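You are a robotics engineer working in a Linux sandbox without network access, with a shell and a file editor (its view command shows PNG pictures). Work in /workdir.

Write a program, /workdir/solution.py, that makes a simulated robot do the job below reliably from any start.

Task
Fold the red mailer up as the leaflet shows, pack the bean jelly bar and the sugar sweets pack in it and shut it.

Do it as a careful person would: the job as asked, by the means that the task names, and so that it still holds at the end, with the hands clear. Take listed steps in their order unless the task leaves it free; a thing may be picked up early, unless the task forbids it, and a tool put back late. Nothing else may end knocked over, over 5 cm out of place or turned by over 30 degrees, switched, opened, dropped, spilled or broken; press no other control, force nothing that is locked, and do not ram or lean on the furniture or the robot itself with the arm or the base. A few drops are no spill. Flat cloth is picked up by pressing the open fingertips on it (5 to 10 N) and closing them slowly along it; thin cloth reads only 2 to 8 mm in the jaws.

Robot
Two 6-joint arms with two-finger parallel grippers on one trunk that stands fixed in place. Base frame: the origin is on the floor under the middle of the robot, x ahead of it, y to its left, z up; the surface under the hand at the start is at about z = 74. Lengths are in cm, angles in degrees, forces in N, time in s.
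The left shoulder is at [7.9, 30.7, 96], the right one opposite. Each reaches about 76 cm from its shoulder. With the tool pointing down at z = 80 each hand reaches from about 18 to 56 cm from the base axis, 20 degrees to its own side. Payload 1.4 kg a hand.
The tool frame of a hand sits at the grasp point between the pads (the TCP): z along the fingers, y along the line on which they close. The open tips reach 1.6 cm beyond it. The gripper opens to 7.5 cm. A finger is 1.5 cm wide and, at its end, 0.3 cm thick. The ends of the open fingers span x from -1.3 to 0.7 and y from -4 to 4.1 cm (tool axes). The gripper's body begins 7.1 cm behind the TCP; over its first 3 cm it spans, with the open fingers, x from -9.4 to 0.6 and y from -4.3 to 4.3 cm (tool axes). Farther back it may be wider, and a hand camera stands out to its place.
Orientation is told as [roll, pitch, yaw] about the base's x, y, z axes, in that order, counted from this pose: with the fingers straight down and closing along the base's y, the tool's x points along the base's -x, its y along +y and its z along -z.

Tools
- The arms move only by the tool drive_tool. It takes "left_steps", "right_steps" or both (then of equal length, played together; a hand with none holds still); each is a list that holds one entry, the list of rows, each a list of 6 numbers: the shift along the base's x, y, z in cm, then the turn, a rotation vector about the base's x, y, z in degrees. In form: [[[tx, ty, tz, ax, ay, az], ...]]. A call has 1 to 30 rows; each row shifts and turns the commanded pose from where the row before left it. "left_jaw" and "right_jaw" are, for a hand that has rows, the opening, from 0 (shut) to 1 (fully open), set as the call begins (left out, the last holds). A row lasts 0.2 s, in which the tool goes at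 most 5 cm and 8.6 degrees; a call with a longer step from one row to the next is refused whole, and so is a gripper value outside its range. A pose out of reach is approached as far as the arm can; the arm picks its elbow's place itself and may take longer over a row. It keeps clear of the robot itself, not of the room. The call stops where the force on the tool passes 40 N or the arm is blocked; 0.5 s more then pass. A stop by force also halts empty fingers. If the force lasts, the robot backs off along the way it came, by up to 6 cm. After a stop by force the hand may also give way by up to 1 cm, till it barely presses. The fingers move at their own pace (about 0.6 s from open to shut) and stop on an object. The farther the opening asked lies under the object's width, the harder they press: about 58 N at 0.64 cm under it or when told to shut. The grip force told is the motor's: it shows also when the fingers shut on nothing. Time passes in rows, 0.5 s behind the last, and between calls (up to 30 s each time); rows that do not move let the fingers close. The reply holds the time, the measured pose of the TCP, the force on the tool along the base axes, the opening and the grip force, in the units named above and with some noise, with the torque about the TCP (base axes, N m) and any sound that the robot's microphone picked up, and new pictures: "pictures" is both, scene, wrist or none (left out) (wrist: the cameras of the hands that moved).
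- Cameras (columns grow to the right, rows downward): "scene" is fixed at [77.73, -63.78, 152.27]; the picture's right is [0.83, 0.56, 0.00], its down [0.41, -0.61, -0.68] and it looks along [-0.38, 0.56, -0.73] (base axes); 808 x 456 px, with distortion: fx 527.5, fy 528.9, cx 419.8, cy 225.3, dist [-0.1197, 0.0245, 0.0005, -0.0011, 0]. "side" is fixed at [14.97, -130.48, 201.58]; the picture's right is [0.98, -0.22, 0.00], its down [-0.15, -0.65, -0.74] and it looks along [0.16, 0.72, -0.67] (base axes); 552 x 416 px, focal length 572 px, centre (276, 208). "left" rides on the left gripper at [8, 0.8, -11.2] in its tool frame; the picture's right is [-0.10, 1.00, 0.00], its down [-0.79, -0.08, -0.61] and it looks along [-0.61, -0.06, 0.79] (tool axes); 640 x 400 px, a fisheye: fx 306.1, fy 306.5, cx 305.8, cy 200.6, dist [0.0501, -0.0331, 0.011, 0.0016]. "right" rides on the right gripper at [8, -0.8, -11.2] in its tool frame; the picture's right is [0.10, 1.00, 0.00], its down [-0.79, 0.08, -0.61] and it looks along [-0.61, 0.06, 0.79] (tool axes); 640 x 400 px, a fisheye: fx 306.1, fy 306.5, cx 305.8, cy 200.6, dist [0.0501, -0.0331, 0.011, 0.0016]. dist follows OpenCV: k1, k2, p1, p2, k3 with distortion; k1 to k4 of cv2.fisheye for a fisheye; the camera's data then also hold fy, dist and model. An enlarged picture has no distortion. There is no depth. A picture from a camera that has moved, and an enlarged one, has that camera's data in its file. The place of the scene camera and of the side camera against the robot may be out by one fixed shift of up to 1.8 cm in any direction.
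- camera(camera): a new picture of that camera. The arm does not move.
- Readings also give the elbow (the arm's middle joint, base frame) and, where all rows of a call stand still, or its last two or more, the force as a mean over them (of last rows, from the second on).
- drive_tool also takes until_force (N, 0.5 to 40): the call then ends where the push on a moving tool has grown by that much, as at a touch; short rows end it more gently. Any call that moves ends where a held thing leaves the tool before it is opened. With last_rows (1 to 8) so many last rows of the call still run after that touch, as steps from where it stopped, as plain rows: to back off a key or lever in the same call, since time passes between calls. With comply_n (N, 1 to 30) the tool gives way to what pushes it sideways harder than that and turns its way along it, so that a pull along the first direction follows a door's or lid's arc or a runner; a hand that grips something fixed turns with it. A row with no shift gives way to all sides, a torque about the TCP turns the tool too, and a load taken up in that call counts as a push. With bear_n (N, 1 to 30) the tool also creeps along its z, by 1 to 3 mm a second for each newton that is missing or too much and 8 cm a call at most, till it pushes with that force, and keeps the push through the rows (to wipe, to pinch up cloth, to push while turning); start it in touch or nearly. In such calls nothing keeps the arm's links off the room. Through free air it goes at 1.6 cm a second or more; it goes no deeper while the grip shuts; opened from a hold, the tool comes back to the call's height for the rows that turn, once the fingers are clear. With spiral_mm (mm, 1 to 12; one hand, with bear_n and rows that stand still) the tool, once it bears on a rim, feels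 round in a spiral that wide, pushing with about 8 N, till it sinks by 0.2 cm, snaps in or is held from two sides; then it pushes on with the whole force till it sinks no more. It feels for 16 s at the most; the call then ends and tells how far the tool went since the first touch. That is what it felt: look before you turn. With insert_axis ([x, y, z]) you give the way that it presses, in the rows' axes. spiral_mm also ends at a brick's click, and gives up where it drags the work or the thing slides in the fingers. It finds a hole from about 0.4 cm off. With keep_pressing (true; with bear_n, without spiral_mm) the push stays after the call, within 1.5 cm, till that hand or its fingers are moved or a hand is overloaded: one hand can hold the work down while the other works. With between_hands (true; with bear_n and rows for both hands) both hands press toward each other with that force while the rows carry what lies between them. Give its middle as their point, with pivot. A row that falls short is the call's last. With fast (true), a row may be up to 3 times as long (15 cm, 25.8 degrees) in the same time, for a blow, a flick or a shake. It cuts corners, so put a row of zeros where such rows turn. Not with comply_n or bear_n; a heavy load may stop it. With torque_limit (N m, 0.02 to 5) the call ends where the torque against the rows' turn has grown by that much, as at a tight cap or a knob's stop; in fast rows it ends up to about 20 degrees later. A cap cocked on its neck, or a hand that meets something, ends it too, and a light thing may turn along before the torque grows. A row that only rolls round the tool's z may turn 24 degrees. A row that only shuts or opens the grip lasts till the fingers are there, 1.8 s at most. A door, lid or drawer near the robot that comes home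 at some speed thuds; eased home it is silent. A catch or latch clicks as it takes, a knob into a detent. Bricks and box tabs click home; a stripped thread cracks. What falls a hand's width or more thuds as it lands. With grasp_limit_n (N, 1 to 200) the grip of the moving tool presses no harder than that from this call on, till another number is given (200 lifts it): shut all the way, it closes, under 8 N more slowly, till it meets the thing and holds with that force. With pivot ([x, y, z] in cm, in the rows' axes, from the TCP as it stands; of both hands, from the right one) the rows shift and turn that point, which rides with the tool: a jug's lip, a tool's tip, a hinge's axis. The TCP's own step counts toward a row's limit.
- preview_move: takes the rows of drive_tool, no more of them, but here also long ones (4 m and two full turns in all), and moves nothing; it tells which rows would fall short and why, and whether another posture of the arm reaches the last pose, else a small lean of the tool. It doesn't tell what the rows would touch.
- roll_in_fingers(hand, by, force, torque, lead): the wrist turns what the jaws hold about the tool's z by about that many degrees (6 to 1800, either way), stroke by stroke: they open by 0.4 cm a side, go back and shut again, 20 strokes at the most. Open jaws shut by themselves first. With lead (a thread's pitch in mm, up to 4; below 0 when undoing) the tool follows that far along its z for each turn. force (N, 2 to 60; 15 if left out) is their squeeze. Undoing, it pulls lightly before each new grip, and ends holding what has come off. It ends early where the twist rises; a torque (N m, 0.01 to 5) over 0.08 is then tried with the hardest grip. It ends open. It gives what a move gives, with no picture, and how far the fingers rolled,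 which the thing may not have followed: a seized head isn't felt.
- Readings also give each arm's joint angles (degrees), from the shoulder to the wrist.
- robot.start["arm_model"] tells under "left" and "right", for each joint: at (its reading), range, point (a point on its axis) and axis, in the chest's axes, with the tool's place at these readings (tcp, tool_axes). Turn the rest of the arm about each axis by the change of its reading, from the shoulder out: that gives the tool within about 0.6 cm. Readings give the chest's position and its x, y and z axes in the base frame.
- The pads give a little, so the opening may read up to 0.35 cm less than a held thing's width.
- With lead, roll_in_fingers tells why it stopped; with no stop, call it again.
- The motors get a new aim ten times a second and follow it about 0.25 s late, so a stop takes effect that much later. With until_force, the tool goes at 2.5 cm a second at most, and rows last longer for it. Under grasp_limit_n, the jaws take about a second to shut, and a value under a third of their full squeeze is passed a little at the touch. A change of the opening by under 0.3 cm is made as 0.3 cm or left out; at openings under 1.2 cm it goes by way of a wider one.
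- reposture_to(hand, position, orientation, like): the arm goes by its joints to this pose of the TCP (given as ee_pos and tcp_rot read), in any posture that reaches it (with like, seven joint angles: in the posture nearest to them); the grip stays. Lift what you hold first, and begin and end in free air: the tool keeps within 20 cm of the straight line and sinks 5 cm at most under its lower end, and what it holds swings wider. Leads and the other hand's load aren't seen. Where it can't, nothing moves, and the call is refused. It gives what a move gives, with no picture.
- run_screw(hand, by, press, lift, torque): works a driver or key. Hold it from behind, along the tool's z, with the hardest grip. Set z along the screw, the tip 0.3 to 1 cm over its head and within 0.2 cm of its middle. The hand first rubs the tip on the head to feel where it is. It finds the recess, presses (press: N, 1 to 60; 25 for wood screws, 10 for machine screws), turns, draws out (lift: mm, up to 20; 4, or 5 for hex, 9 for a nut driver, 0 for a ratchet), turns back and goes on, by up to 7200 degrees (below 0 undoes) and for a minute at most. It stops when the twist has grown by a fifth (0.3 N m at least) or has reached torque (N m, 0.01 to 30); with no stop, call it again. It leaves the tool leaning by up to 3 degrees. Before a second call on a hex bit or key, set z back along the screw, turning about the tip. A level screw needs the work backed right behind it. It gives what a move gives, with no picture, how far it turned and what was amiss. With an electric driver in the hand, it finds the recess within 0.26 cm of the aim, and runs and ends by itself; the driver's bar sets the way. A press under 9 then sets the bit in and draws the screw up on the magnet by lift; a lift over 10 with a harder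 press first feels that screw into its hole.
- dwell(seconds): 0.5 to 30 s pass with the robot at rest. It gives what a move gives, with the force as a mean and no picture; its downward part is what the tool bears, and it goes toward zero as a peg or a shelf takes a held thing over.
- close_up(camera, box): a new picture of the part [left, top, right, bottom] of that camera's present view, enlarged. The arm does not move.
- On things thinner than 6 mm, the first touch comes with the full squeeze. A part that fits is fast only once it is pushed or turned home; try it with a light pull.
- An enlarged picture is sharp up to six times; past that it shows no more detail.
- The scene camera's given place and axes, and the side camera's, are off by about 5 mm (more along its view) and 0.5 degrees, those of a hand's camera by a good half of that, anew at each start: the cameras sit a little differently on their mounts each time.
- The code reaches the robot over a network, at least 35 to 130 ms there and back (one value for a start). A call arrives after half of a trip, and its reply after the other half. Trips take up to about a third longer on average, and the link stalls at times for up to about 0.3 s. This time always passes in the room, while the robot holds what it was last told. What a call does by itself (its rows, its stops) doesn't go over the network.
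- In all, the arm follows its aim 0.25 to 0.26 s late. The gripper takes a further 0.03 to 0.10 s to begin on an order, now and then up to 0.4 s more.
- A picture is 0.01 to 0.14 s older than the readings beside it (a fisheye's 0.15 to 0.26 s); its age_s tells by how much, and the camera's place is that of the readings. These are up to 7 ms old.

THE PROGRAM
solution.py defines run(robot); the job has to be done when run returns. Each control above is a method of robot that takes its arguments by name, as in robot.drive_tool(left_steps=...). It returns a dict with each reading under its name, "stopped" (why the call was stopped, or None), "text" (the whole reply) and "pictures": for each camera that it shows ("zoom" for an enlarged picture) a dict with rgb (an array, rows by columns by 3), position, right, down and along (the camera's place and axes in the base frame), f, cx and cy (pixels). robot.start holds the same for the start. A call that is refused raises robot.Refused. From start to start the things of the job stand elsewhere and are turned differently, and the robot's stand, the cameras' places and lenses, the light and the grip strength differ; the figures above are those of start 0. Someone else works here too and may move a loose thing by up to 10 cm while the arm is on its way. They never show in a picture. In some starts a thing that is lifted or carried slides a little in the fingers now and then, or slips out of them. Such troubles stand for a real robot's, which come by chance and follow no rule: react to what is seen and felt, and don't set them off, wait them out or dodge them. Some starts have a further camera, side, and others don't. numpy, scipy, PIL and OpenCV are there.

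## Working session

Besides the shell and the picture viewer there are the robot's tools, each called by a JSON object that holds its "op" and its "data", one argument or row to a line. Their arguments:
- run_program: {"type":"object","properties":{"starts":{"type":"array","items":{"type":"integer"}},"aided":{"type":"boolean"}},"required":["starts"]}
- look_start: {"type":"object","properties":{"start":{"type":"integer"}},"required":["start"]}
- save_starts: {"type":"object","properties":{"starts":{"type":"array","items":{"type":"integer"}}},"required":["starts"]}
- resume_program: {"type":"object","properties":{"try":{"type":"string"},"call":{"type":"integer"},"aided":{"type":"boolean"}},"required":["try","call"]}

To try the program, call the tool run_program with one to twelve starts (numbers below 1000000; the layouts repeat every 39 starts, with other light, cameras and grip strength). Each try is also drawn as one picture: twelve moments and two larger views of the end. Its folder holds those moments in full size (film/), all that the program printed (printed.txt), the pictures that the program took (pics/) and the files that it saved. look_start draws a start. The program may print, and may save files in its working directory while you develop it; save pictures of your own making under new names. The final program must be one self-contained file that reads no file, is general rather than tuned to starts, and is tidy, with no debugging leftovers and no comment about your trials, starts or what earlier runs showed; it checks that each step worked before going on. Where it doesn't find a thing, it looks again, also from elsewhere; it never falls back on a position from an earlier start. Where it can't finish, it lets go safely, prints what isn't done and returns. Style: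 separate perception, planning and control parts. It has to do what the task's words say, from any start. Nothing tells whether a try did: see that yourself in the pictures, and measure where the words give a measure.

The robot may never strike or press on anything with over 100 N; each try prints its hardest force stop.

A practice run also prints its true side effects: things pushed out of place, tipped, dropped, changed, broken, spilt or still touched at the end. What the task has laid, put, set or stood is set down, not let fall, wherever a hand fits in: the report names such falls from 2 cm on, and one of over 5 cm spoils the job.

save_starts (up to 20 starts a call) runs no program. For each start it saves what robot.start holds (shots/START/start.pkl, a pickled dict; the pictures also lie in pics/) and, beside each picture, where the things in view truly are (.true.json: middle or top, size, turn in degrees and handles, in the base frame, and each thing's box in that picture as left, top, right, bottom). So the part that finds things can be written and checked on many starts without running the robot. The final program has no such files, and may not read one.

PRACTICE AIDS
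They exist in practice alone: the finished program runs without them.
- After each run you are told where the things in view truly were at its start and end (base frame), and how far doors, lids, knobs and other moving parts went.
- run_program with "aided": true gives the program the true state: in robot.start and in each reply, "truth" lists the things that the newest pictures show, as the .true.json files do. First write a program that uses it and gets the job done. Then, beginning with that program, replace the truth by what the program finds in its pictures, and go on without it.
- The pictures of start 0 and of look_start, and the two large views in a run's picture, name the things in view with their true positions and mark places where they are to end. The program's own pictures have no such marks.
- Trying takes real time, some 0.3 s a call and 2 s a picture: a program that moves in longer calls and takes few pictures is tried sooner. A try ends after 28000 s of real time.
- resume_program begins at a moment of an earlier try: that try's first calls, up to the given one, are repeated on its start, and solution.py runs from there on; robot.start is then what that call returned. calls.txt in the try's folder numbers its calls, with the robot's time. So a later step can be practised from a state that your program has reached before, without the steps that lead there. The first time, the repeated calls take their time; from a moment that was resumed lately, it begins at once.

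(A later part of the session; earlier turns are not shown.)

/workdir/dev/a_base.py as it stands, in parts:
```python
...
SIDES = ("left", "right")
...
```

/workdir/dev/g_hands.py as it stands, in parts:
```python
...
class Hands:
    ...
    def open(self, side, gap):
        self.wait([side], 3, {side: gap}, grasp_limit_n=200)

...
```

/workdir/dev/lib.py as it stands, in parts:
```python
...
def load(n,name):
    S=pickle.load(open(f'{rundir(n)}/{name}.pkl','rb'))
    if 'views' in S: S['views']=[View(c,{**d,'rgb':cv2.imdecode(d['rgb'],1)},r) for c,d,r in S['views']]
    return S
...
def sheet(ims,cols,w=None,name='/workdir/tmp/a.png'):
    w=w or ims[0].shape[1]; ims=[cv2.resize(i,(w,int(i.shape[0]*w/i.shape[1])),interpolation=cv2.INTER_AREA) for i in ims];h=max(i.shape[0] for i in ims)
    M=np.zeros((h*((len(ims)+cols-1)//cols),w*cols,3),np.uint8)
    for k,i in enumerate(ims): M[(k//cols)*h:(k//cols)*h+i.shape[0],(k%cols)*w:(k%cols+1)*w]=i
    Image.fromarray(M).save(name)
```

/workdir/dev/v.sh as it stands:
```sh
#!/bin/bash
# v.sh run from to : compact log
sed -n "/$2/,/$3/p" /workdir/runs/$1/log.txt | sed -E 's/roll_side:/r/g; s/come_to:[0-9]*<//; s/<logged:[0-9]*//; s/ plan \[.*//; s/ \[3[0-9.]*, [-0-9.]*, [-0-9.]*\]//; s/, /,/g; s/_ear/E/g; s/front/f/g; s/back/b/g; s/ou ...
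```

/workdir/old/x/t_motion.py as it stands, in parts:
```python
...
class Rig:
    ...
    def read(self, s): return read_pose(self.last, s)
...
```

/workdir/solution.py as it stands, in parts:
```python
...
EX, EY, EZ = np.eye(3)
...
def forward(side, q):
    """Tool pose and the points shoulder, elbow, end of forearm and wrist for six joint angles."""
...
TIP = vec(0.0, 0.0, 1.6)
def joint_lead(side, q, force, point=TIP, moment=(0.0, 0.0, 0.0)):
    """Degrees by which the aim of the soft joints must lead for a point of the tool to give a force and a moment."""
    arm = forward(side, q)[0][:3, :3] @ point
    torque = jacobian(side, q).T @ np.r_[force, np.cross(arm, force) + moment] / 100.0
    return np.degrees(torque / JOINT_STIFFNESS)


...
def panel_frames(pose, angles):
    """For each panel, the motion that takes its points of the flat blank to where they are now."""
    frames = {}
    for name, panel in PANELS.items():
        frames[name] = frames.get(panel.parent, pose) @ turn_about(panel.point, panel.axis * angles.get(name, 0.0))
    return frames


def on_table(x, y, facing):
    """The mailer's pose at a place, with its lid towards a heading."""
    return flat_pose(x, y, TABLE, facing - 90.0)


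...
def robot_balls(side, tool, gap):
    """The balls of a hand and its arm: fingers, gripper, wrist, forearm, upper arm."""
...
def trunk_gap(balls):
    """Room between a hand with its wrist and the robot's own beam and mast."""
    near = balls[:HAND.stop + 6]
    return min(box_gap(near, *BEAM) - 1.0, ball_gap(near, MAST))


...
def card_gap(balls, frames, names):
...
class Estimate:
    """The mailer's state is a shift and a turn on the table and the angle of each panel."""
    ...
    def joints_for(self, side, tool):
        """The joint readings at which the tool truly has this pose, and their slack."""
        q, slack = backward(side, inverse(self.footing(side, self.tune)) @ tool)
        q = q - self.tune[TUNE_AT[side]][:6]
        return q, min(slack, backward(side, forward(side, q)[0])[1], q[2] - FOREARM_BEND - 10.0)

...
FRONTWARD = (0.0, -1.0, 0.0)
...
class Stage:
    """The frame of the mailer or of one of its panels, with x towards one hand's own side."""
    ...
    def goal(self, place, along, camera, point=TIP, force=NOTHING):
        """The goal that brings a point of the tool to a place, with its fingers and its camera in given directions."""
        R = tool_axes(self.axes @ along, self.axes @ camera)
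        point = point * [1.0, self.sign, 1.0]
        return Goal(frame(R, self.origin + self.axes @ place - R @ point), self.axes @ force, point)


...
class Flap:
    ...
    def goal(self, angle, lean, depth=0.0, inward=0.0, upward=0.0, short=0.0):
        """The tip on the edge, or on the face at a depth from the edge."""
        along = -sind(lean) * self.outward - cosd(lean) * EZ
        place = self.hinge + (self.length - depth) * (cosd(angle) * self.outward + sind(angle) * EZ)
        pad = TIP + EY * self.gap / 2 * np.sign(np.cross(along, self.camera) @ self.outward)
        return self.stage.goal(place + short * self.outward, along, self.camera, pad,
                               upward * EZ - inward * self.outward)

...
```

```bash
cd /workdir; ls runs/080_start13/pics | sed -n '1,400p' | awk -F_ '$1>=430 && $1<=460' | grep png | tr '\n' ' '; cat dev/mont.py; dev/v.sh 080_start0 'lock the right' 'lay the bean' 170 | grep -v 'lift_side' | head -80
```

```text
437_zoom.png 438_zoom.png 439_right.png 441_zoom.png 442_zoom.png 443_right.png 449_zoom.png 450_zoom.png 451_right.png import sys,glob
from PIL import Image,ImageDraw
# mont.py run pattern cols width [from to]
R=sys.argv[1]
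if R=='last': R=sorted(glob.glob('/workdir/runs/*'))[-1]
fs=sorted(glob.glob(f'{R}/{sys.argv[2]}'));c=int(sys.argv[3]);w=int(sys.argv[4])
if len(sys.argv)>5: fs=fs[int(sys.argv[5]):int(sys.argv[6])]
ims=[Image.open(f).convert('RGB') for f in fs];h=max(int(i.height*w/i.width) for i in ims)
M=Image.new('RGB',(c*w,h*((len(ims)+c-1)//c)))
for k,(f,i) in enumerate(zip(fs,ims)):
    i=i.resize((w,int(i.height*w/i.width)),Image.LANCZOS);d=ImageDraw.Draw(i);n=f.split('/')[-1][:-4];d.rectangle((0,0,7*len(n)+4,13),fill='black');d.text((2,1),n,fill='yellow');M.paste(i,((k%c)*w,(k//c)*h))
M.save('/workdir/tmp/a.png')
== [339] lock the right side #0
== [339] raise the right side #0
[374] straighten:1935 off [0.5,0.6,0.3] fER=74(T80) bER=73? oR=46(T50) rimR=21(T18) iR=4 bEL=75 
[384] straighten:1935 f=85 fER=77(T82) bER=73(T77) m0.56/0.10 1s 
[389] straighten:1935 [40.0,-0.0,-0.4] off [1.1,0.0,0.1] fER=78(T82) bER=73(T77) 
[402] clampEs:1993 b=82 fER=78(T82) bER=78? rimR=18? 
[412] r2034 b=88 fER=77(T81) fEL=89 bEL=89 
[417] r2037 g7.51 at[9.2,-1.2,11.1] iR=4 fER=90 rimR=22 oR=90 bER=90 bEL=88 fEL=87 floor=0 miss [0.3,0.2,-0.1] F [1.6,-0.5,-1.1]
[419] r2038 g0.24 at[-11.2,-0.1,0.1] wingR=-2 miss [0.5,1.1,1.0] F [0.3,-1.6,19.4]
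[421] r2040 g7.51 at[8.8,-1.1,10.7] iR=7 rimR=28 miss [0.6,0.1,-0.5] F [1.6,0.2,0.1]
[423] r2040 g7.48 at[7.0,-1.4,8.6] iR=16 rimR=54 oR=87 miss [0.6,0.4,0.3] F [3.4,-3.7,2.8]
[425] r2040 g7.48 at[6.7,-1.4,6.8] rimR=78 miss [0.4,0.4,0.5] F [3.2,-2.6,3.7]
[427] r2040 g5.7 at[7.1,-1.4,5.4] iR=21 rimR=93 f=87 miss [0.1,0.4,0.7] F [3.0,-1.9,3.7]
[429] r2040 g3.78 at[7.5,-1.3,4.9] iR=32 rimR=91 miss [0.1,0.3,0.3] F [3.1,-3.4,6.1]
[431] r2043 g3.4 at[9.6,-1.0,3.7] iR=53 rimR=89 miss [-0.4,0.7,0.7] F [1.5,-3.5,5.7]
[433] r2043 g3.4 at[9.5,-0.7,2.5] iR=60 miss [-0.3,0.4,0.7] F [1.3,-2.4,4.9]
[435] r2043 g3.4 at[9.5,-0.4,1.3] iR=65 rimR=90 oR=89 b=91 miss [-0.2,0.1,0.2] F [0.5,0.4,3.7]
[437] r2043 g3.4 at[9.4,-0.2,0.5]  miss [-0.1,-0.1,0.0] F [-0.1,-1.2,2.7]
[439] r2046 g0.89 at[10.4,-0.2,0.5] iR=111 rimR=69 miss [-0.4,-0.1,0.1] F [1.7,-1.5,-0.2]
[441] r2047 g0.86 at[10.5,-0.2,0.5]  miss [-0.0,-0.1,0.1] F [-1.7,1.8,0.2]
[462] seat_tabs:2071<r2050 f=90? fER=87 bER=90? oR=87 rimR=91(T63) iR=88(T75) BAD
== [462] lock the right side #1
[466] r2034 b=91? rimR=63(T60) iR=75(T71) 
[471] r2037 g7.48 at[11.4,-0.7,4.2] iR=69 rimR=58 oR=86 miss [-0.4,0.1,0.3] F [8.1,-0.6,0.0]
[473] r2038 g0.24 at[-11.0,-0.1,-0.0]  miss [0.5,1.2,1.0] F [0.1,0.5,19.7]
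[475] r2040 g5.21 at[11.2,-0.6,4.2]  miss [-0.2,-0.0,0.2] F [6.6,-0.9,-0.7]
  [476] ! stopped in row 12 (right hand): the held thing left the tool; the commanded pose is now the measured one r2040<fold_side:2076
  [477] MISHAP stopped in row 12 (right hand): the held thing left the tool; the commanded pose is now the measured one r2040<fold_side:2076
[493] _hpersist:2394<fold_sides:2080 f=85? b=82? fER=93(T81) bER=90(T81) oR=51 rimR=68(T50) iR=39(T64) fEL=77(T66) bEL=87(T74) BAD
== [493] lock the right side #2
[497] clampEs:1993 fER=81 bER=81? rimR=50? iR=64 fEL=66 bEL=76 
[509] r2034 b=88? bER=81(T85) fEL=89 bEL=90 
[514] r2037 g7.48 at[10.5,-1.2,4.6] iR=64 rimR=50 oR=90 bEL=92 fEL=93 b=89 miss [0.5,0.6,-0.2] F [3.7,0.3,-2.4]
[516] r2038 g0.24 at[-11.1,-0.1,0.2] b=91 wingR=-4 miss [0.2,1.1,0.8] F [2.6,1.3,20.8]
[518] r2040 g5.21 at[10.2,-1.0,5.0]  miss [0.8,0.4,-0.5] F [3.6,0.4,-1.0]
[520] r2040 g3.62 at[10.0,-1.0,4.9] iR=73 miss [1.0,0.4,-0.4] F [3.8,-3.1,2.7]
[522] r2043 g3.32 at[9.3,-1.3,3.6] iR=89 rimR=62 miss [-0.0,1.0,0.8] F [1.2,-2.2,0.9]
[524] r2043 g3.32 at[9.2,-1.3,2.6] iR=93 rimR=64 miss [0.1,1.0,0.6] F [0.6,-0.8,2.5]
[526] r2043 g3.32 at[9.1,-1.0,1.3] iR=95 miss [0.2,0.7,0.2] F [0.8,-1.6,2.6]
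[528] r2043 g3.32 at[9.0,-0.8,0.7]  miss [0.3,0.5,-0.2] F [-0.2,-1.8,3.3]
[530] r2046 g0.92 at[9.9,-0.7,0.4] iR=112 rimR=68 miss [0.1,0.4,0.2] F [0.2,-1.9,0.7]
[532] r2047 g0.89 at[10.0,-0.5,0.4]  miss [0.5,0.2,0.1] F [-4.8,2.9,-1.1]
[553] seat_tabs:2071<r2050 f=89 fER=90 bER=90? oR=89 rimR=91(T70) iR=88(T109) BAD
== [553] lock the left side #0
== [553] raise the left side #0
[562] press:1687 rimR=91(T70) iR=88(T109) fEL=90(T76) bEL=90(T74) BAD
[605] hold_side_wall:2005 fEL=76(T82) 
[613] r2034 fEL=76(T82) rimL=15(T10) 
[617] r2037 g7.51 at[-9.5,-1.3,11.3] iR=107 rimR=74 iL=4 rimL=14 oL=90 bEL=90 fEL=90 wingR=-1 miss [-0.2,0.3,-0.2] F [-1.3,-0.9,-1.6]
[619] r2038 g0.84 at[11.1,-0.2,2.5]  miss [-0.4,0.3,0.2] F [0.4,-0.4,22.6]
[621] r2040 g7.48 at[-9.3,-1.4,10.5] iL=6 rimL=17 miss [-0.3,0.4,-0.2] F [-1.3,-0.4,-0.9]
[623] r2040 g7.48 at[-7.1,-1.7,8.7] iL=14 rimL=48 miss [-0.5,0.7,0.3] F [-3.2,-1.5,2.8]
[625] r2040 g7.51 at[-6.7,-1.8,6.8] rimL=75 miss [-0.4,0.8,0.5] F [-2.8,-1.6,2.4]
[627] r2040 g5.7 at[-7.2,-1.8,5.7] iL=20 rimL=88 miss [0.1,0.8,0.4] F [-2.9,-1.9,4.7]
[629] r2040 g3.78 at[-7.3,-1.7,4.9] iL=30 rimL=91 f=85 miss [-0.3,0.7,0.3] F [-2.3,-2.0,5.1]
[631] r2043 g3.4 at[-9.4,-1.4,3.9] iL=43 rimL=93 miss [0.1,1.1,0.5] F [-1.2,-3.6,4.2]
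[633] r2043 g3.4 at[-9.3,-1.2,2.7] iL=52 rimL=95 miss [0.1,0.9,0.5] F [1.3,-0.7,3.5]
[635] r2043 g3.4 at[-9.3,-0.9,1.3] iL=58 miss [0.0,0.6,0.2] F [0.2,-0.6,3.5]
[637] r2043 g3.4 at[-9.3,-0.6,0.7] iL=60 miss [0.0,0.3,-0.2] F [0.7,-0.9,3.5]
[639] r2046 g0.89 at[-10.3,-0.6,0.8] iL=111 rimL=69 miss [0.4,0.3,-0.3] F [-0.3,-0.8,4.3]
[641] r2047 g0.84 at[-10.5,-0.6,0.9]  miss [-0.0,0.3,-0.3] F [1.8,1.2,2.0]
  [645] ! left hand out of reach,approached as far as the arm can: row 27 (row 27: the arm would meet the robot's body; short by 0.4 cm and 1.0 degrees) seat_tabs:2059<r2
  [645] MISHAP out of reach seat_tabs:2059<r2050<fold_side:2076
  [647] ! stopped in row 1 (left hand): the arm was blocked; the commanded pose is now the measured one leave:1648<b_off:1674
  [648] MISHAP stopped in row 1 (left hand): the arm was blocked; the commanded pose is now the measured one leave:1648<b_off:1674<_hpersist:2394
[664] _hpersist:2394<fold_sides:2080 iR=109(T105) fEL=81(T90) bEL=78(T90) oL=90 rimL=50(T70) iL=31(T109) BAD
== [664] lay the bean jelly bar in #0
```

```bash
cd /workdir; cat dev/e_track.py
```

```text
# ----------------------------------------------------------------------------
# Perception: one estimate holds the errors of the arms and cameras and the
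# state of the mailer, and is fitted to the card's edges in the pictures
# ----------------------------------------------------------------------------
ARM_DOUBT = np.r_[[4.0] * 6, [0.5] * 3, [0.4] * 2, [0.3] * 3, [0.25] * 3]
FIXED_DOUBT = np.r_[[0.5] * 3, [1.0] * 3]
TUNE_AT = {"left": slice(0, 17), "right": slice(17, 34), "scene": slice(34, 40), "side": slice(40, 46)}
TUNES = 46
STATES = TUNES + 3 + len(NAMES)
SHAKE = np.r_[[0.2] * 3, [0.1] * 3]
GRAIN = np.r_[0.4, 0.4, 1.5, [4.0] * len(NAMES)]


def lineage(name):
    return lineage(PANELS[name].parent) + [name] if name else []


def edge_marks(spacing):
    """Points along the cut edges and creases: panel number, place, outward normal."""
    marks = []
    for k, panel in enumerate(PANELS.values()):
        for a, b in zip(panel.outline, np.roll(panel.outline, -1, 0)):
            count = max(1, int(round(np.linalg.norm(b - a) / spacing)))
            t = unit(b - a)
            marks += [[k, *(a + (b - a) * (i + 0.5) / count), t[1], -t[0]] for i in range(count)]
    marks = np.array(marks)
    level = np.zeros((len(marks), 1))
    return marks[:, 0].astype(int), np.hstack([marks[:, 1:3], level + CARD / 2]), np.hstack([marks[:, 3:], level])


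def outline_rings(spacing):
    """Panel numbers and places of points that run round each panel."""
    rings = [[k, *point, CARD / 2] for k, panel in enumerate(PANELS.values())
             for a, b in zip(panel.outline, np.roll(panel.outline, -1, 0))
             for point in np.linspace(a, b, 1 + int(np.linalg.norm(b - a) / spacing), endpoint=False)]
    return np.array(rings)[:, 0].astype(int), np.array(rings)[:, 1:]


MARK_PANEL, MARK_POINT, MARK_NORMAL = edge_marks(0.6)
RING_PANEL, RING_POINT = outline_rings(3.0)
RING_ENDS = np.flatnonzero(np.diff(RING_PANEL)) + 1
CARRIED_BY = np.array([[hinge in lineage(name) for hinge in NAMES] for name in NAMES])


def placed(frames, panels, points):
    """Points of the flat blank where they are now, and the axes of their panels."""
    stack = np.array([frames[name] for name in NAMES])[panels]
    return np.einsum("nij,nj->ni", stack[:, :3, :3], points) + stack[:, :3, 3], stack[:, :3, :3]


def sample(image, pixels):
    """Values of an image at a two-dimensional array of pixels."""
    pixels = pixels.astype(np.float32)
    return cv2.remap(image, pixels[..., 0], pixels[..., 1], cv2.INTER_LINEAR, borderMode=cv2.BORDER_REPLICATE)


class View(Picture):
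    """A picture with the readings of its moment and the measures that edges are found in."""

    def __init__(self, camera, data, reply):
        super().__init__(data)
        self.camera = camera
        self.joints = {side: read_joints(reply, side) for side in SIDES}
        self.gaps = {side: reply[side + "_finger_gap"] for side in SIDES}
        if camera in SIDES:
            self.mount = inverse(read_pose(reply, camera)) @ self.pose
        smooth = cv2.GaussianBlur(self.rgb.astype(np.float32), (0, 0), 0.7)
        red, rest = smooth[..., 0], smooth[..., 1:].max(2)
        self.redness = (red - rest) / (red + rest + 12.0)
        self.shade = np.log(smooth[..., 1] + 8.0)


class Estimate:
    """The mailer's state is a shift and a turn on the table and the angle of each panel."""

    def __init__(self):
        self.tune = np.zeros(TUNES)
        self.pose = on_table(38.0, 0.0, 0.0)
        self.angles = dict.fromkeys(NAMES, 0.0)
        self.cov = np.diag(np.r_[ARM_DOUBT, ARM_DOUBT, FIXED_DOUBT, FIXED_DOUBT, 0.1 * GRAIN] ** 2)

    # -- the arms and cameras as they truly stand
    def footing(self, side, tune):
        t = tune[TUNE_AT[side]]
        return frame(None, t[6:9]) @ turn_about(vec(35.0, 0.0, TABLE), vec(t[9], t[10], 0.0))

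    def tool(self, side, joints, tune=None):
        tune = self.tune if tune is None else tune
        return self.footing(side, tune) @ forward(side, joints + tune[TUNE_AT[side]][:6])[0]

    def joints_for(self, side, tool):
        """The joint readings at which the tool truly has this pose, and their slack."""
        q, slack = backward(side, inverse(self.footing(side, self.tune)) @ tool)
        q = q - self.tune[TUNE_AT[side]][:6]
        return q, min(slack, backward(side, forward(side, q)[0])[1], q[2] - FOREARM_BEND - 10.0)

    def eye(self, view, tune=None):
        tune = self.tune if tune is None else tune
        t = tune[TUNE_AT[view.camera]][-6:]
        given = view.mount if view.camera in SIDES else view.pose
        pose = frame(rotvec(t[:3]) @ given[:3, :3], given[:3, 3] + t[3:])
        return self.tool(view.camera, view.joints[view.camera], tune) @ pose if view.camera in SIDES else pose

    def screening_balls(self, view):
        balls = []
        for side in SIDES:
            own = robot_balls(side, self.tool(side, view.joints[side]), view.gaps[side])
            balls.append(own[:HAND.stop - 5] if side == view.camera else own)
        return np.vstack(balls)

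    def eye_twists(self, view):
        """Turn (radians) and shift of a camera for a unit of each of its errors."""
        back = inverse(self.eye(view))
        twists = np.zeros((6, TUNES))
        for k in range(TUNES)[TUNE_AT[view.camera]]:
            D = (self.eye(view, self.tune + 0.01 * np.eye(TUNES)[k]) @ back - np.eye(4)) / 0.01
            twists[:, k] = D[2, 1], D[0, 2], D[1, 0], *D[:3, 3]
        return twists

    # -- the mailer
    def frames(self, **changes):
        return panel_frames(self.pose, {**self.angles, **changes})

    def moved(self, step):
        """Pose and angles after a step of the mailer's state."""
        return nudged(self.pose, *step[:3]), {name: self.angles[name] + d for name, d in zip(NAMES, step[3:])}

    def loosen(self, doubts):
        """Admit that the mailer's state may have changed by so much since it was last seen."""
        self.cov[TUNES:, TUNES:] += np.diag(doubts ** 2)

    def forget(self, index, doubt):
        self.cov[TUNES + index, :] = self.cov[:, TUNES + index] = 0.0
        self.cov[TUNES + index, TUNES + index] = doubt ** 2

    def expect(self, doubt, **angles):
        """Take some panels to stand at new angles, give or take a doubt."""
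        for name, angle in angles.items():
            self.angles[name] = angle
            self.forget(3 + NAMES.index(name), doubt)

    def expect_at(self, pose, shift, yaw):
        self.pose = pose
        for index, doubt in enumerate((shift, shift, yaw)):
            self.forget(index, doubt)

    def doubts(self):
        return np.sqrt(np.diag(self.cov)[TUNES:])

    def fit(self, views, step, rounds=7):
        """Fit the state to the card's edges, from a step that is about right; returns the share of edges matched."""
        size = STATES + 6 * len(views)
        prior = np.diag(np.r_[np.zeros(STATES), np.tile(SHAKE, len(views)) ** -2.0])
        prior[:STATES, :STATES] = np.linalg.inv(self.cov)
        spread = np.linalg.inv(prior + np.diag(np.r_[np.zeros(TUNES), GRAIN ** -2.0, np.zeros(size - STATES)]))
        twists = [self.eye_twists(view) for view in views]
        screens = [self.screening_balls(view) for view in views]
        x = np.r_[np.zeros(TUNES), step, np.zeros(size - STATES)]
        for turn in range(rounds):
            frames = panel_frames(*self.moved(x[TUNES:STATES]))
            rows, offsets, widths = [], [], []
            for k, view in enumerate(views):
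                own = slice(STATES + 6 * k, STATES + 6 * k + 6)
                eye = self.eye(view, self.tune + x[:TUNES])
                eye = frame(rotvec(x[own][:3]) @ eye[:3, :3], eye[:3, 3] + x[own][3:])
                edges = Edges(view, eye, frames, screens[k])
                J = np.zeros((len(edges.points), size))
                J[:, :TUNES] = -edges.wrench @ twists[k]
                J[:, TUNES:STATES] = edges.mailer_slopes(self.pose[:3, 3] + (*x[TUNES:TUNES + 2], 0.0), frames)
                J[:, own] = -edges.slopes_about(eye[:3, 3])
                doubt = np.sqrt(np.sum((J @ spread) * J, axis=1))
                width = np.clip(2.5 * doubt, 3.0, 70.0) * 0.55 ** turn + 2.5
                rows.append(J), widths.append(width), offsets.append(edges.search(width))
            J, offset, width = (np.concatenate(part) for part in (rows, offsets, widths))
            found = np.isfinite(offset)
            offset = np.nan_to_num(offset)
            step = np.zeros(size)
            for _ in range(6):
                weight = found / (1 + ((offset - J @ step) / (0.3 * width)) ** 2) ** 2 / (0.4 * width) ** 2
                information = prior + J.T @ (J * weight[:, None])
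                step = np.linalg.solve(information, J.T @ (weight * offset) - prior @ x)
            x += step
        self.pose, self.angles = self.moved(x[TUNES:STATES])
        self.tune = self.tune + x[:TUNES]
        self.cov = np.linalg.inv(information)[:STATES, :STATES]
        return float(np.sum(found & (np.abs(offset - J @ step) < 1.5)) / max(len(found), 30))


class Edges:
    """The card's edges that a camera should see, for one state of the mailer."""

    def __init__(self, view, eye, frames, screens):
        self.view = view
        middle, axes = placed(frames, MARK_PANEL, MARK_POINT)
        outward = np.einsum("nij,nj->ni", axes, MARK_NORMAL)
        face, origin = axes[:, :, 2], eye[:3, 3]
        reach = np.linalg.norm(middle - origin, axis=1)
        rays = (middle - origin) / reach[:, None]
        across = np.cross(rays, np.cross(outward, face))
        across /= np.linalg.norm(across, axis=1)[:, None] + 1e-9
        across *= np.sign(np.sum(across * outward, axis=1))[:, None]
        points = middle + face * (CARD / 2 * np.sign(np.sum(across * face, axis=1)))[:, None]
        pixels = view.project(points, eye)
        keep = ((pixels > 5).all(1) & (pixels < [view.width - 6, view.height - 6]).all(1)
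                & (rays @ eye[:3, 2] > 0.3))
        keep[keep] = ~hidden_by_robot(origin, rays[keep], reach[keep], screens, 0.3)
        index = np.flatnonzero(keep)
        probe = np.maximum(4.0 * reach[index] / view.focal[0], 0.45)[:, None] * across[index]
        inner = middle[index] - 0.1 * outward[index] - origin
        outer = points[index] + probe - origin
        both = np.vstack([inner, outer])
        first, _ = cast_on_card(origin, both / np.linalg.norm(both, axis=1)[:, None], frames)
        seen = first[:len(index)] == MARK_PANEL[index]
        index = index[seen & (first[len(index):] < 0)]
        self.panel, self.points, self.pixels = MARK_PANEL[index], points[index], pixels[index]
        slope = np.stack([view.project(self.points + 0.01 * axis, eye) - self.pixels for axis in np.eye(3)], 2) / 0.01
        along = np.einsum("nij,nj->ni", slope, np.cross(outward, face)[index])
        normal = np.column_stack([along[:, 1], -along[:, 0]]) / (np.linalg.norm(along, axis=1)[:, None] + 1e-9)
        self.normal = normal * np.sign(np.einsum("ni,nij,nj->n", normal, slope, across[index]))[:, None]
        push = np.einsum("ni,nij->nj", self.normal, slope)
        self.wrench = np.hstack([np.cross(self.points, push), push])

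    def slopes_about(self, centre):
        """Pixels that each edge moves for a degree about each axis through a point, and for a cm along it."""
        push = self.wrench[:, 3:]
        return np.hstack([np.radians(np.cross(self.points - centre, push)), push])

    def mailer_slopes(self, origin, frames):
        columns = [self.slopes_about(origin)[:, [3, 4, 2]]]
        for k, (name, panel) in enumerate(PANELS.items()):
            axis, point = frames[name][:3, :3] @ panel.axis, apply(frames[name], panel.point)
            turn = np.radians(self.wrench @ np.r_[axis, np.cross(point, axis)])
            columns.append((turn * CARRIED_BY[self.panel, k])[:, None])
        return np.hstack(columns)

    def search(self, width):
        """How far along its normal each edge lies in the picture (nan: not found)."""
        if not len(width):
            return np.zeros(0)
        half = np.ceil(width.max()) + 3.0
        s = np.arange(-half, half + 0.1, 0.5)
        lines = self.pixels[:, None] + s[None, :, None] * self.normal[:, None]
        red, shade = sample(self.view.redness, lines), sample(self.view.shade, lines)
        inside, outside = red[:, :-12], red[:, 12:]
        likely = (inside > 0.25) & (inside - outside > 0.17) & (shade[:, 12:] - shade[:, :-12] > 0.1)
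        steep = shade[:, 7:-5] - shade[:, 5:-7] + red[:, 5:-7] - red[:, 7:-5]
        s = s[6:-6]
        score = steep * likely * np.exp(-0.5 * (s / width[:, None]) ** 2) * (np.abs(s) <= width[:, None])
        best = np.clip(score.argmax(1), 1, len(s) - 2)
        rows = np.arange(len(best))
        a, b, c = (steep[rows, best + k] for k in (-1, 0, 1))
        fine = np.clip(0.25 * (a - c) / np.minimum(a - 2 * b + c, -1e-6), -0.25, 0.25)
        return np.where(score.max(1) > 0.03, s[best] + fine, np.nan)


class Silhouettes:
    """The red of some views, coarsely, to try states of the mailer against: +1 red, -1 not red, 0 hidden."""
    SHRINK = 4

    def __init__(self, estimate, views):
        self.estimate, self.views = estimate, views
        self.eyes = [estimate.eye(view) for view in views]
        self.signs = [self.sign_map(view, eye) for view, eye in zip(views, self.eyes)]

    def sign_map(self, view, eye):
        size = view.width // self.SHRINK, view.height // self.SHRINK
        cropped = view.redness[:size[1] * self.SHRINK, :size[0] * self.SHRINK]
        red = cv2.resize(np.clip((cropped - 0.27) / 0.06, -1.0, 1.0), size, interpolation=cv2.INTER_AREA)
        grid = np.stack(np.meshgrid(np.arange(size[0]), np.arange(size[1])), -1)
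        rays = view.rays((grid + 0.5) * self.SHRINK - 0.5) @ eye[:3, :3].T
        screens = self.estimate.screening_balls(view)
        hidden = hidden_by_robot(eye[:3, 3], rays, np.full(len(rays), 300.0), screens, 0.3).reshape(red.shape)
        return np.where(hidden, np.maximum(red, 0.0), red)

    def covered(self, points):
        """The signs of each view that an outline covers."""
        for view, eye, signs in zip(self.views, self.eyes, self.signs):
            pixels = (view.project(points, eye) + 0.5) / self.SHRINK - 0.5
            mask = np.zeros(signs.shape, np.uint8)
            for ring in np.split(np.round(np.clip(pixels, -1e3, 1e3) * 16).astype(np.int32), RING_ENDS):
                cv2.fillPoly(mask, [ring], 1, shift=4)
            yield signs[mask > 0]

    def outline(self, step):
        return placed(panel_frames(*self.estimate.moved(step)), RING_PANEL, RING_POINT)[0]

    def score(self, points):
        return float(sum(signs.sum() for signs in self.covered(points)))

    def misfit(self):
        """The share of the estimated outline that shows no card."""
        signs = np.concatenate(list(self.covered(self.outline(0.0 * GRAIN))))
        return float((np.sum(signs < -0.5) + 50.0) / (np.sum(np.abs(signs) > 0.5) + 50.0))

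    def climb(self, step, doubts):
        """The best step of the mailer's state near a given one, changing one value at a time; and its score."""
        home, best = step, self.score(self.outline(step))
        free = np.flatnonzero(doubts > 0.7 * GRAIN)
        for spans in (np.linspace(-2.5, 2.5, 11), (-1.0, -0.5, -0.2, 0.2, 0.5, 1.0), (-0.3, -0.1, 0.1, 0.3)):
            for k in free:
                for trial in step + np.outer(spans, np.eye(len(step))[k] * doubts[k]):
                    score = self.score(self.outline(trial)) - 8.0 * np.sum(((trial - home) / doubts) ** 2)
                    if score > best:
                        step, best = trial, score
        return step, best

    def search(self, reach, turn):
        """The best place of the mailer on a grid about where it is thought to be."""
        pose = self.estimate.pose
        shape = apply(inverse(pose), self.outline(0.0 * GRAIN))
        places = [(x, y, yaw) for x in np.arange(-reach[0], reach[0] + 0.1, 4.0)
                  for y in np.arange(-reach[1], reach[1] + 0.1, 4.0) for yaw in np.arange(-turn, turn + 0.1, 15.0)]
        best = max(places, key=lambda place: self.score(apply(nudged(pose, *place), shape)))
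        return np.r_[best, np.zeros(len(NAMES))]


# ----------------------------------------------------------------------------
# Perception of the things to pack: their sketches are matched in a view from above
# ----------------------------------------------------------------------------
TABLE_GREY = 190.0


def colour_measures(rgb):
    """Brightness and two colour contrasts, in which light and colour cast are mere offsets."""
    red, green, blue = np.log(rgb.astype(np.float32) + 12.0).transpose(2, 0, 1)
    return np.dstack([green, 2.0 * (red - green), 2.0 * (blue - green)])


def sketch_of(item, yaw, cell):
    """An item's print, turned, as a template with no mean, and the part of the template that counts."""
    half = int(np.ceil((np.hypot(*item.size[:2]) / 2 + 0.8) / cell))
    ticks = (np.arange(3 * (2 * half + 1)) - 3 * half - 1) * cell / 3
    x, y = (np.stack(np.meshgrid(ticks, ticks), -1) @ rotvec(EZ * yaw)[:2, :2]).transpose(2, 0, 1)
    rgb = np.full((*x.shape, 3), TABLE_GREY, np.float32)
    for shape, colour in item.sketch:
        if len(shape) == 3:
            rgb[np.hypot(x - shape[0], y - shape[1]) < shape[2]] = colour
        else:
            rgb[(x > shape[0]) & (y > shape[1]) & (x < shape[2]) & (y < shape[3])] = colour
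    counts = ((np.abs(x) < item.size[0] / 2 + 0.3) & (np.abs(y) < item.size[1] / 2 + 0.1))[1::3, 1::3]
    template = colour_measures(cv2.GaussianBlur(rgb, (0, 0), 0.3 * 3 / cell)[1::3, 1::3])
    template = (template - template[counts].mean(0)) * counts[..., None]
    return template / np.linalg.norm(template), counts.astype(np.float32)


def match_sketch(item, top, yaws, cell):
    """The best (likeness, column, row, yaw) of an item's print in a view from above."""
    found = []
    for yaw in yaws:
        template, counts = sketch_of(item, yaw, cell)
        sums, squares = cv2.filter2D(top, -1, counts), cv2.filter2D(np.sum(top ** 2, axis=2), -1, counts)
        spread = squares - np.sum(sums ** 2, axis=2) / counts.sum()
        overlap = sum(cv2.filter2D(top[..., k], -1, template[..., k]) for k in range(3))
        likeness = overlap / np.sqrt(np.maximum(spread, 0.0) + 0.003 * counts.sum())
        row, column = np.unravel_index(likeness.argmax(), likeness.shape)
        found.append((float(likeness[row, column]), column, row, yaw))
    return max(found)


def find_item(item, estimate, view, centre, reach):
    """How like the item the best place within reach of a centre is, and the item's pose there."""
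    eye, yaws = estimate.eye(view), np.arange(0.0, 360.0, 10.0)
    for cell in (0.4, 0.1):
        fine = cell / 2
        ticks = np.arange(-reach - 8.0, reach + 8.0, fine)
        grid = np.stack(np.meshgrid(centre[0] + ticks, centre[1] + ticks, [TABLE + item.size[2]]), -1)[:, :, 0]
        pixels = view.project(grid, eye)
        rgb = sample(view.rgb, pixels).astype(np.float32)
        rgb[((pixels < 0) | (pixels > [view.width - 1, view.height - 1])).any(2)] = TABLE_GREY
        top = colour_measures(cv2.GaussianBlur(rgb, (0, 0), 0.3 / fine)[::2, ::2])
        likeness, column, row, yaw = match_sketch(item, top, yaws, cell)
        centre, reach, yaws = grid[2 * row, 2 * column], 1.0, yaw + np.arange(-7.5, 7.6, 1.5)
    return likeness, flat_pose(centre[0], centre[1], TABLE, yaw)
```

```bash
cd /workdir; cat > tmp/t1.py <<'E'
exec(open('/workdir/dev/lib.py').read())
ims=[]
for run,name in (('80.9','L0315'),('80.9','L0338'),('80.9','L0418'),('80.0','L0553')):
    S=load(run,name); 
    for v in S['views']:
        if v.camera in SIDES: ims.append(v.rgb)
sheet(ims,2,800)
E
python3 tmp/t1.py
```

```text
(no output)
```

View /workdir/tmp/a.png

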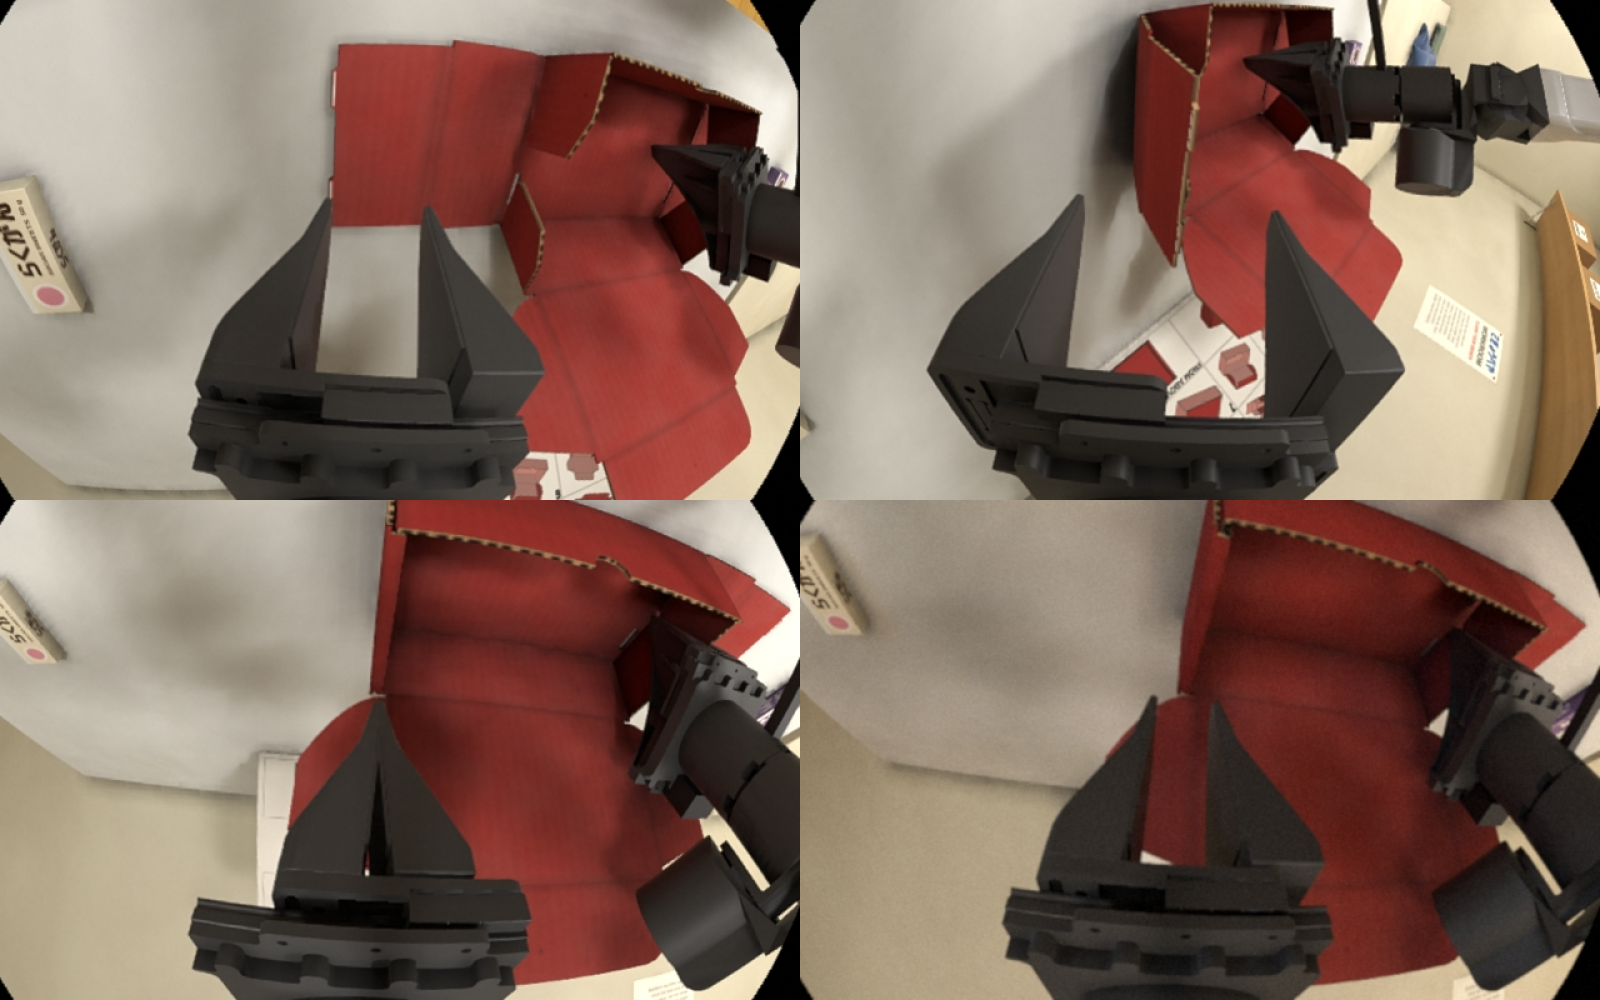

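```bash
cd /workdir/runs; for f in $(grep -l 'click' */log.txt */printed.txt 2>/dev/null); do echo "## $f"; grep -B2 -A1 'click' $f | sed -E 's/ plan \[.*//; s/, /,/g' | cut -c1-190 | head -12; done | head -150
```

```text
## 053_start0/log.txt
[352] push 14.0: [40.3,-0.7,74.0,3.6,0.0] rimR=76.5 innerR=103.8
     0.92 [[10.78,-0.78,2.77],[-0.32,0.93,-15.76]] [10.5,-0.3,2.7] 0 76.5 103.8
  [353] heard: click,click
[354] push 28: [40.3,-0.7,74.0,3.6,0.0] rimR=80.2 innerR=100.2
## 054_start0/log.txt
  [333] heard: click,click
[334] seat 16: [40.4,-0.6,74.0,3.7,0.0] front=86.4 back=86.2 lid=9.4 front_earR=89.6 back_earR=89.6 outerR=89.8 rimR=80.6 innerR=99.8 front_earL=85.9 back_earL=86.7
## 055_start0/log.txt
[300] centred: [39.9,-0.8,74.0,2.3,0.0] 
     0.86 [[10.67,0.41,1.11],[-0.61,1.03,-4.7]] [10.55,-0.29,0.55] 0 [90.0,70.0,110.1]
  [304] heard: click,click
[305] seat 16: [39.9,-0.8,74.0,2.3,0.0] rimR=80.8 innerR=99.5
## 061_start0/log.txt
     0.89 [[-10.68,-1.39,1.12],[0.53,3.21,-7.92]] [-11.38,-2.06,0.55] 1 [89.9,72.1,108.1]
SAVED closedL call 383
  [386] heard: click,click
[389] seat 16: [41.0,-1.8,74.0,-1.8,0.0] rimL=80.7 innerL=99.6
## 062_start0/log.txt
[386] left alone: [41.3,-1.7,74.0,-0.4,0.0] front=87.7 back=87.7 lid=7.8 front_earR=89.6 back_earR=89.6 outerR=89.6 rimR=91.6 innerR=87.8 front_earL=89.6 back_earL=89.6 outerL=89.9 rimL=73.0
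  [390] heard: click,click
[392] seat 16: [41.2,-1.8,74.0,-0.7,0.0] rimL=80.6 innerL=99.7
## 077_start5/log.txt
[610] seat_tabs:2038 g1.79 at[10.2,-0.5,2.4] [38.6,-0.5,-0.8] innerR=97 rimR=72 miss [0.3,0.2,1.1] F [-0.2,-2.3,-0.2]
[614] seat_tabs:2040 g0.9 at[11.0,-1.4,1.4] [38.6,-0.5,-0.8] innerR=101 rimR=79 miss [-0.5,1.1,1.1] F [0.6,-3.3,31.2]
  [615] ! heard: click,click seat_tabs:2041<roll_side:2031
[617] seat_tabs:2041 g0.9 at[10.6,-0.1,2.4] [38.6,-0.5,-0.8]  miss [0.5,-0.8,-0.8] F [1.2,-5.1,14.8]
--
[764] roll_side:2028 g0.86 at[-10.7,-1.0,0.3] [38.9,-0.6,-0.5]  miss [0.2,0.7,0.2] F [1.5,0.4,1.6]
[768] seat_tabs:2038 g1.76 at[-11.0,-1.1,2.7] [38.9,-0.6,-0.5]  miss [0.5,0.8,0.8] F [0.6,-0.4,-2.4]
  [770] ! heard: click,click seat_tabs:2040<roll_side:2031
[772] seat_tabs:2040 g0.93 at[-10.9,-2.2,-0.1] [38.9,-0.6,-0.6] innerL=100 rimL=81 miss [0.4,1.9,2.6] F [2.3,2.1,17.7]
## 080_start20/log.txt
[393] roll_side:2046 g0.93 at[10.2,-0.1,1.0] [38.0,-0.6,0.3] innerR=110 rimR=70 miss [-0.3,-0.2,-0.4] F [-1.0,-0.2,0.6]
[395] roll_side:2047 g0.85 at[10.4,0.0,1.0] [38.0,-0.6,0.3]  miss [0.1,-0.3,-0.4] F [-2.6,1.2,2.0]
  [399] ! heard: click,click seat_tabs:2059<roll_side:2050
  [399] ! stopped in row 26 (right hand): the arm was blocked; the commanded pose is now the measured one seat_tabs:2059<roll_side:2050
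--
[498] roll_side:2046 g0.88 at[-10.4,-0.3,0.9] [37.9,-0.5,-0.4] outerL=90 rimL=71 innerL=109 miss [0.5,0.0,-0.4] F [2.3,1.3,1.4]
[500] roll_side:2047 g0.85 at[-10.6,-0.2,0.9] [37.9,-0.5,-0.4]  miss [0.1,-0.1,-0.4] F [1.9,1.0,2.1]
  [504] ! heard: click,click seat_tabs:2059<roll_side:2050
[516] 966s seat_tabs:2071<roll_side:2050 [38.5,-0.7,-0.4] off [0.6,-0.2,-0.0] front=87 rimR=91(T82) innerR=88(T98) front_earL=91 back_earL=90? outerL=89 rimL=91(T86) innerL=88(T94) m0.85/0.0
## 080_start9/log.txt
[400] roll_side:2046 g1.04 at[10.2,-0.3,1.0] [39.2,-0.0,0.0] rimR=72 innerR=108 miss [-0.2,0.0,-0.5] F [0.9,-0.1,-0.9]
[402] roll_side:2047 g0.86 at[10.4,-0.2,1.0] [39.2,-0.0,0.0]  miss [0.1,-0.1,-0.4] F [-2.6,1.8,1.0]
  [405] ! heard: click,click seat_tabs:2058<roll_side:2050
[418] 825s seat_tabs:2071<roll_side:2050 [38.9,-0.1,0.2] off [-0.3,-0.1,0.2] back=90? front_earR=90 back_earR=90? outerR=89 rimR=91(T86) innerR=88(T93) m0.89/0.05 0s 
```

```bash
cd /workdir; sed -n '2054,2060p' solution.py; awk '$1>=396 && $1<=402' runs/080_start20/where.txt | cut -c1-170; awk '$1>=642 && $1<=648' runs/080_start0/where.txt | cut -c1-170;  awk '$1>=508 && $1<=513' runs/080_start9/where.txt | cut -c1-170; cat > tmp/t1.py <<'E'
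exec(open('/workdir/dev/lib.py').read())
est=Estimate()
for x in (39,40.5):
  for lean in (0.55,0.4,0.25):
    P=on_table(x,0,0)
    g=Stage(P,'right').goal((10.5,-0.3,2.5),(0,lean,-1),FRONTWARD,TIP+.5*EX,-27*EZ)
    q,s=est.joints_for('right',g.pose); l=joint_lead('right',q,g.force,g.point); T=forward('right',q+l)[0]
    b=robot_balls('right',g.pose,0.9)
    print(x,lean,q.round(),l.round(1),T[:3,3].round(1),round(trunk_gap(robot_balls('right',T,.9)),1),round(trunk_gap(b),1),'lid gap',round(card_gap(b,panel_frames(P,dict(back=88,lid=7,front=88)),['lid','wingR','tuck']),1),'front gap',round(card_gap(b,panel_frames(P,dict(back=88,lid=7,front=88)),['front']),1))
E
python3 tmp/t1.py
```

```text
        for squeeze in (16, 20, 24):
            if hands.clicks == clicks:
                hands.open(side, 1.8)
                hands.move({side: straddle(pose, side, 3.5)}, hold=1)
                hands.grip(side, squeeze)
                hands.move({side: straddle(pose, side, 2.5, down=27.0)}, 0.5, hold=2)
                hands.ease(side)
396 782.3 drive_tool  seat_tabs:2056<roll_side:2050<fold_side:2076 r3 p[38.0, -11.8, 76.0] F[1, 2, 0] g1.75
397 783.7 drive_tool  seat_tabs:2057<roll_side:2050<fold_side:2076 r4 p[37.7, -12.0, 78.6] F[0, 0, -2] g1.75
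398 785.3 drive_tool  seat_tabs:2058<roll_side:2050<fold_side:2076 r3 p[37.8, -11.8, 78.8] F[1, -1, 0] g0.95
399 791.5 drive_tool  seat_tabs:2059<roll_side:2050<fold_side:2076 r26 p[38.3, -11.8, 76.5] F[0, 0, 0] g0.93
400 793.1 drive_tool  seat_tabs:2059<roll_side:2050<fold_side:2076 l5 p[37.5, 10.0, 75.7] F[1, 0, 17] g0.25
401 793.9 drive_tool  back_off:1673<_hpersist:2394<fold_sides:2080 r1 p[37.7, -11.8, 76.9] F[1, 2, -1] g0.95
402 794.6 drive_tool  leave:1648<back_off:1674<_hpersist:2394 r1 p[37.7, -11.8, 76.9] F[2, 2, 1] g0.93
642 1153.2 drive_tool  seat_tabs:2056<roll_side:2050<fold_side:2076 l3 p[38.2, 10.3, 77.0] F[1, -2, 1] g1.76
643 1154.6 drive_tool  seat_tabs:2057<roll_side:2050<fold_side:2076 l4 p[38.2, 10.1, 79.5] F[0, -2, -3] g1.78
644 1156.4 drive_tool  seat_tabs:2058<roll_side:2050<fold_side:2076 l3 p[38.2, 10.1, 79.6] F[0, 1, 1] g1.27
645 1162.5 drive_tool  seat_tabs:2059<roll_side:2050<fold_side:2076 l30 p[37.3, 10.3, 77.6] F[2, -1, 20] g1.3
646 1163.3 drive_tool  back_off:1673<_hpersist:2394<fold_sides:2080 l1 p[37.4, 10.4, 77.7] F[4, -3, 10] g1.24
647 1164.8 drive_tool  leave:1648<back_off:1674<_hpersist:2394 l1 p[38.5, 10.1, 78.3] F[2, 0, 3] g0.89
648 1166.4 drive_tool  leave:1648<back_off:1674<_hpersist:2394 r5 p[38.8, -11.6, 77.1] F[0, -1, 19] g0.84
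508 969.9 drive_tool  seat_tabs:2057<roll_side:2050<fold_side:2076 l4 p[39.0, 10.0, 79.6] F[1, 0, -3] g1.76
509 971.5 drive_tool  seat_tabs:2058<roll_side:2050<fold_side:2076 l3 p[39.0, 9.9, 79.7] F[0, 0, 0] g0.86
510 978.1 drive_tool  seat_tabs:2059<roll_side:2050<fold_side:2076 l30 p[38.1, 10.0, 78.5] F[-1, -1, 30] g0.9
511 981.3 drive_tool  seat_tabs:2060<roll_side:2050<fold_side:2076 l13 p[38.8, 9.7, 79.5] F[-3, 4, 8] g0.9
512 982.7 drive_tool  seat_tabs:2056<roll_side:2050<fold_side:2076 l3 p[38.9, 9.7, 79.6] F[1, 0, 1] g1.8
513 983.5 drive_tool  back_off:1673<_hpersist:2394<fold_sides:2080 l1 p[37.8, 10.0, 78.8] F[3, -2, -1] g1.8
39 0.55 [ 35.  26. 123.   6. 106.  31.] [ 0.   7.   4.7 10.4 -3.6 -0. ] [ 29.1 -15.6  72.5] 0.4 6.6 lid gap 1.4 front gap 3.6
39 0.4 [ 33.  29. 116.  16. 102.  31.] [-0.   7.   4.5  6.5 -1.8 -0. ] [ 31.  -14.7  72.9] 2.9 7.7 lid gap -0.4 front gap 4.5
39 0.25 [ 31.  34. 107.  27.  97.  30.] [-0.   7.   4.1  2.   0.3 -0. ] [ 33.4 -13.8  73. ] 5.8 9.3 lid gap -3.2 front gap 5.2
40.5 0.55 [ 33.  28. 120.   7. 105.  30.] [-0.   7.2  4.8 10.6 -3.5 -0. ] [ 30.3 -15.6  72.2] 1.7 8.1 lid gap 1.4 front gap 3.6
40.5 0.4 [ 31.  31. 112.  17. 101.  30.] [ 0.   7.2  4.6  6.6 -1.7 -0. ] [ 32.3 -14.7  72.6] 4.2 9.2 lid gap -0.5 front gap 4.5
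40.5 0.25 [ 29.  36. 103.  28.  97.  29.] [-0.   7.2  4.2  2.   0.2 -0. ] [ 34.7 -13.7  72.6] 7.2 10.7 lid gap -3.2 front gap 5.2
```

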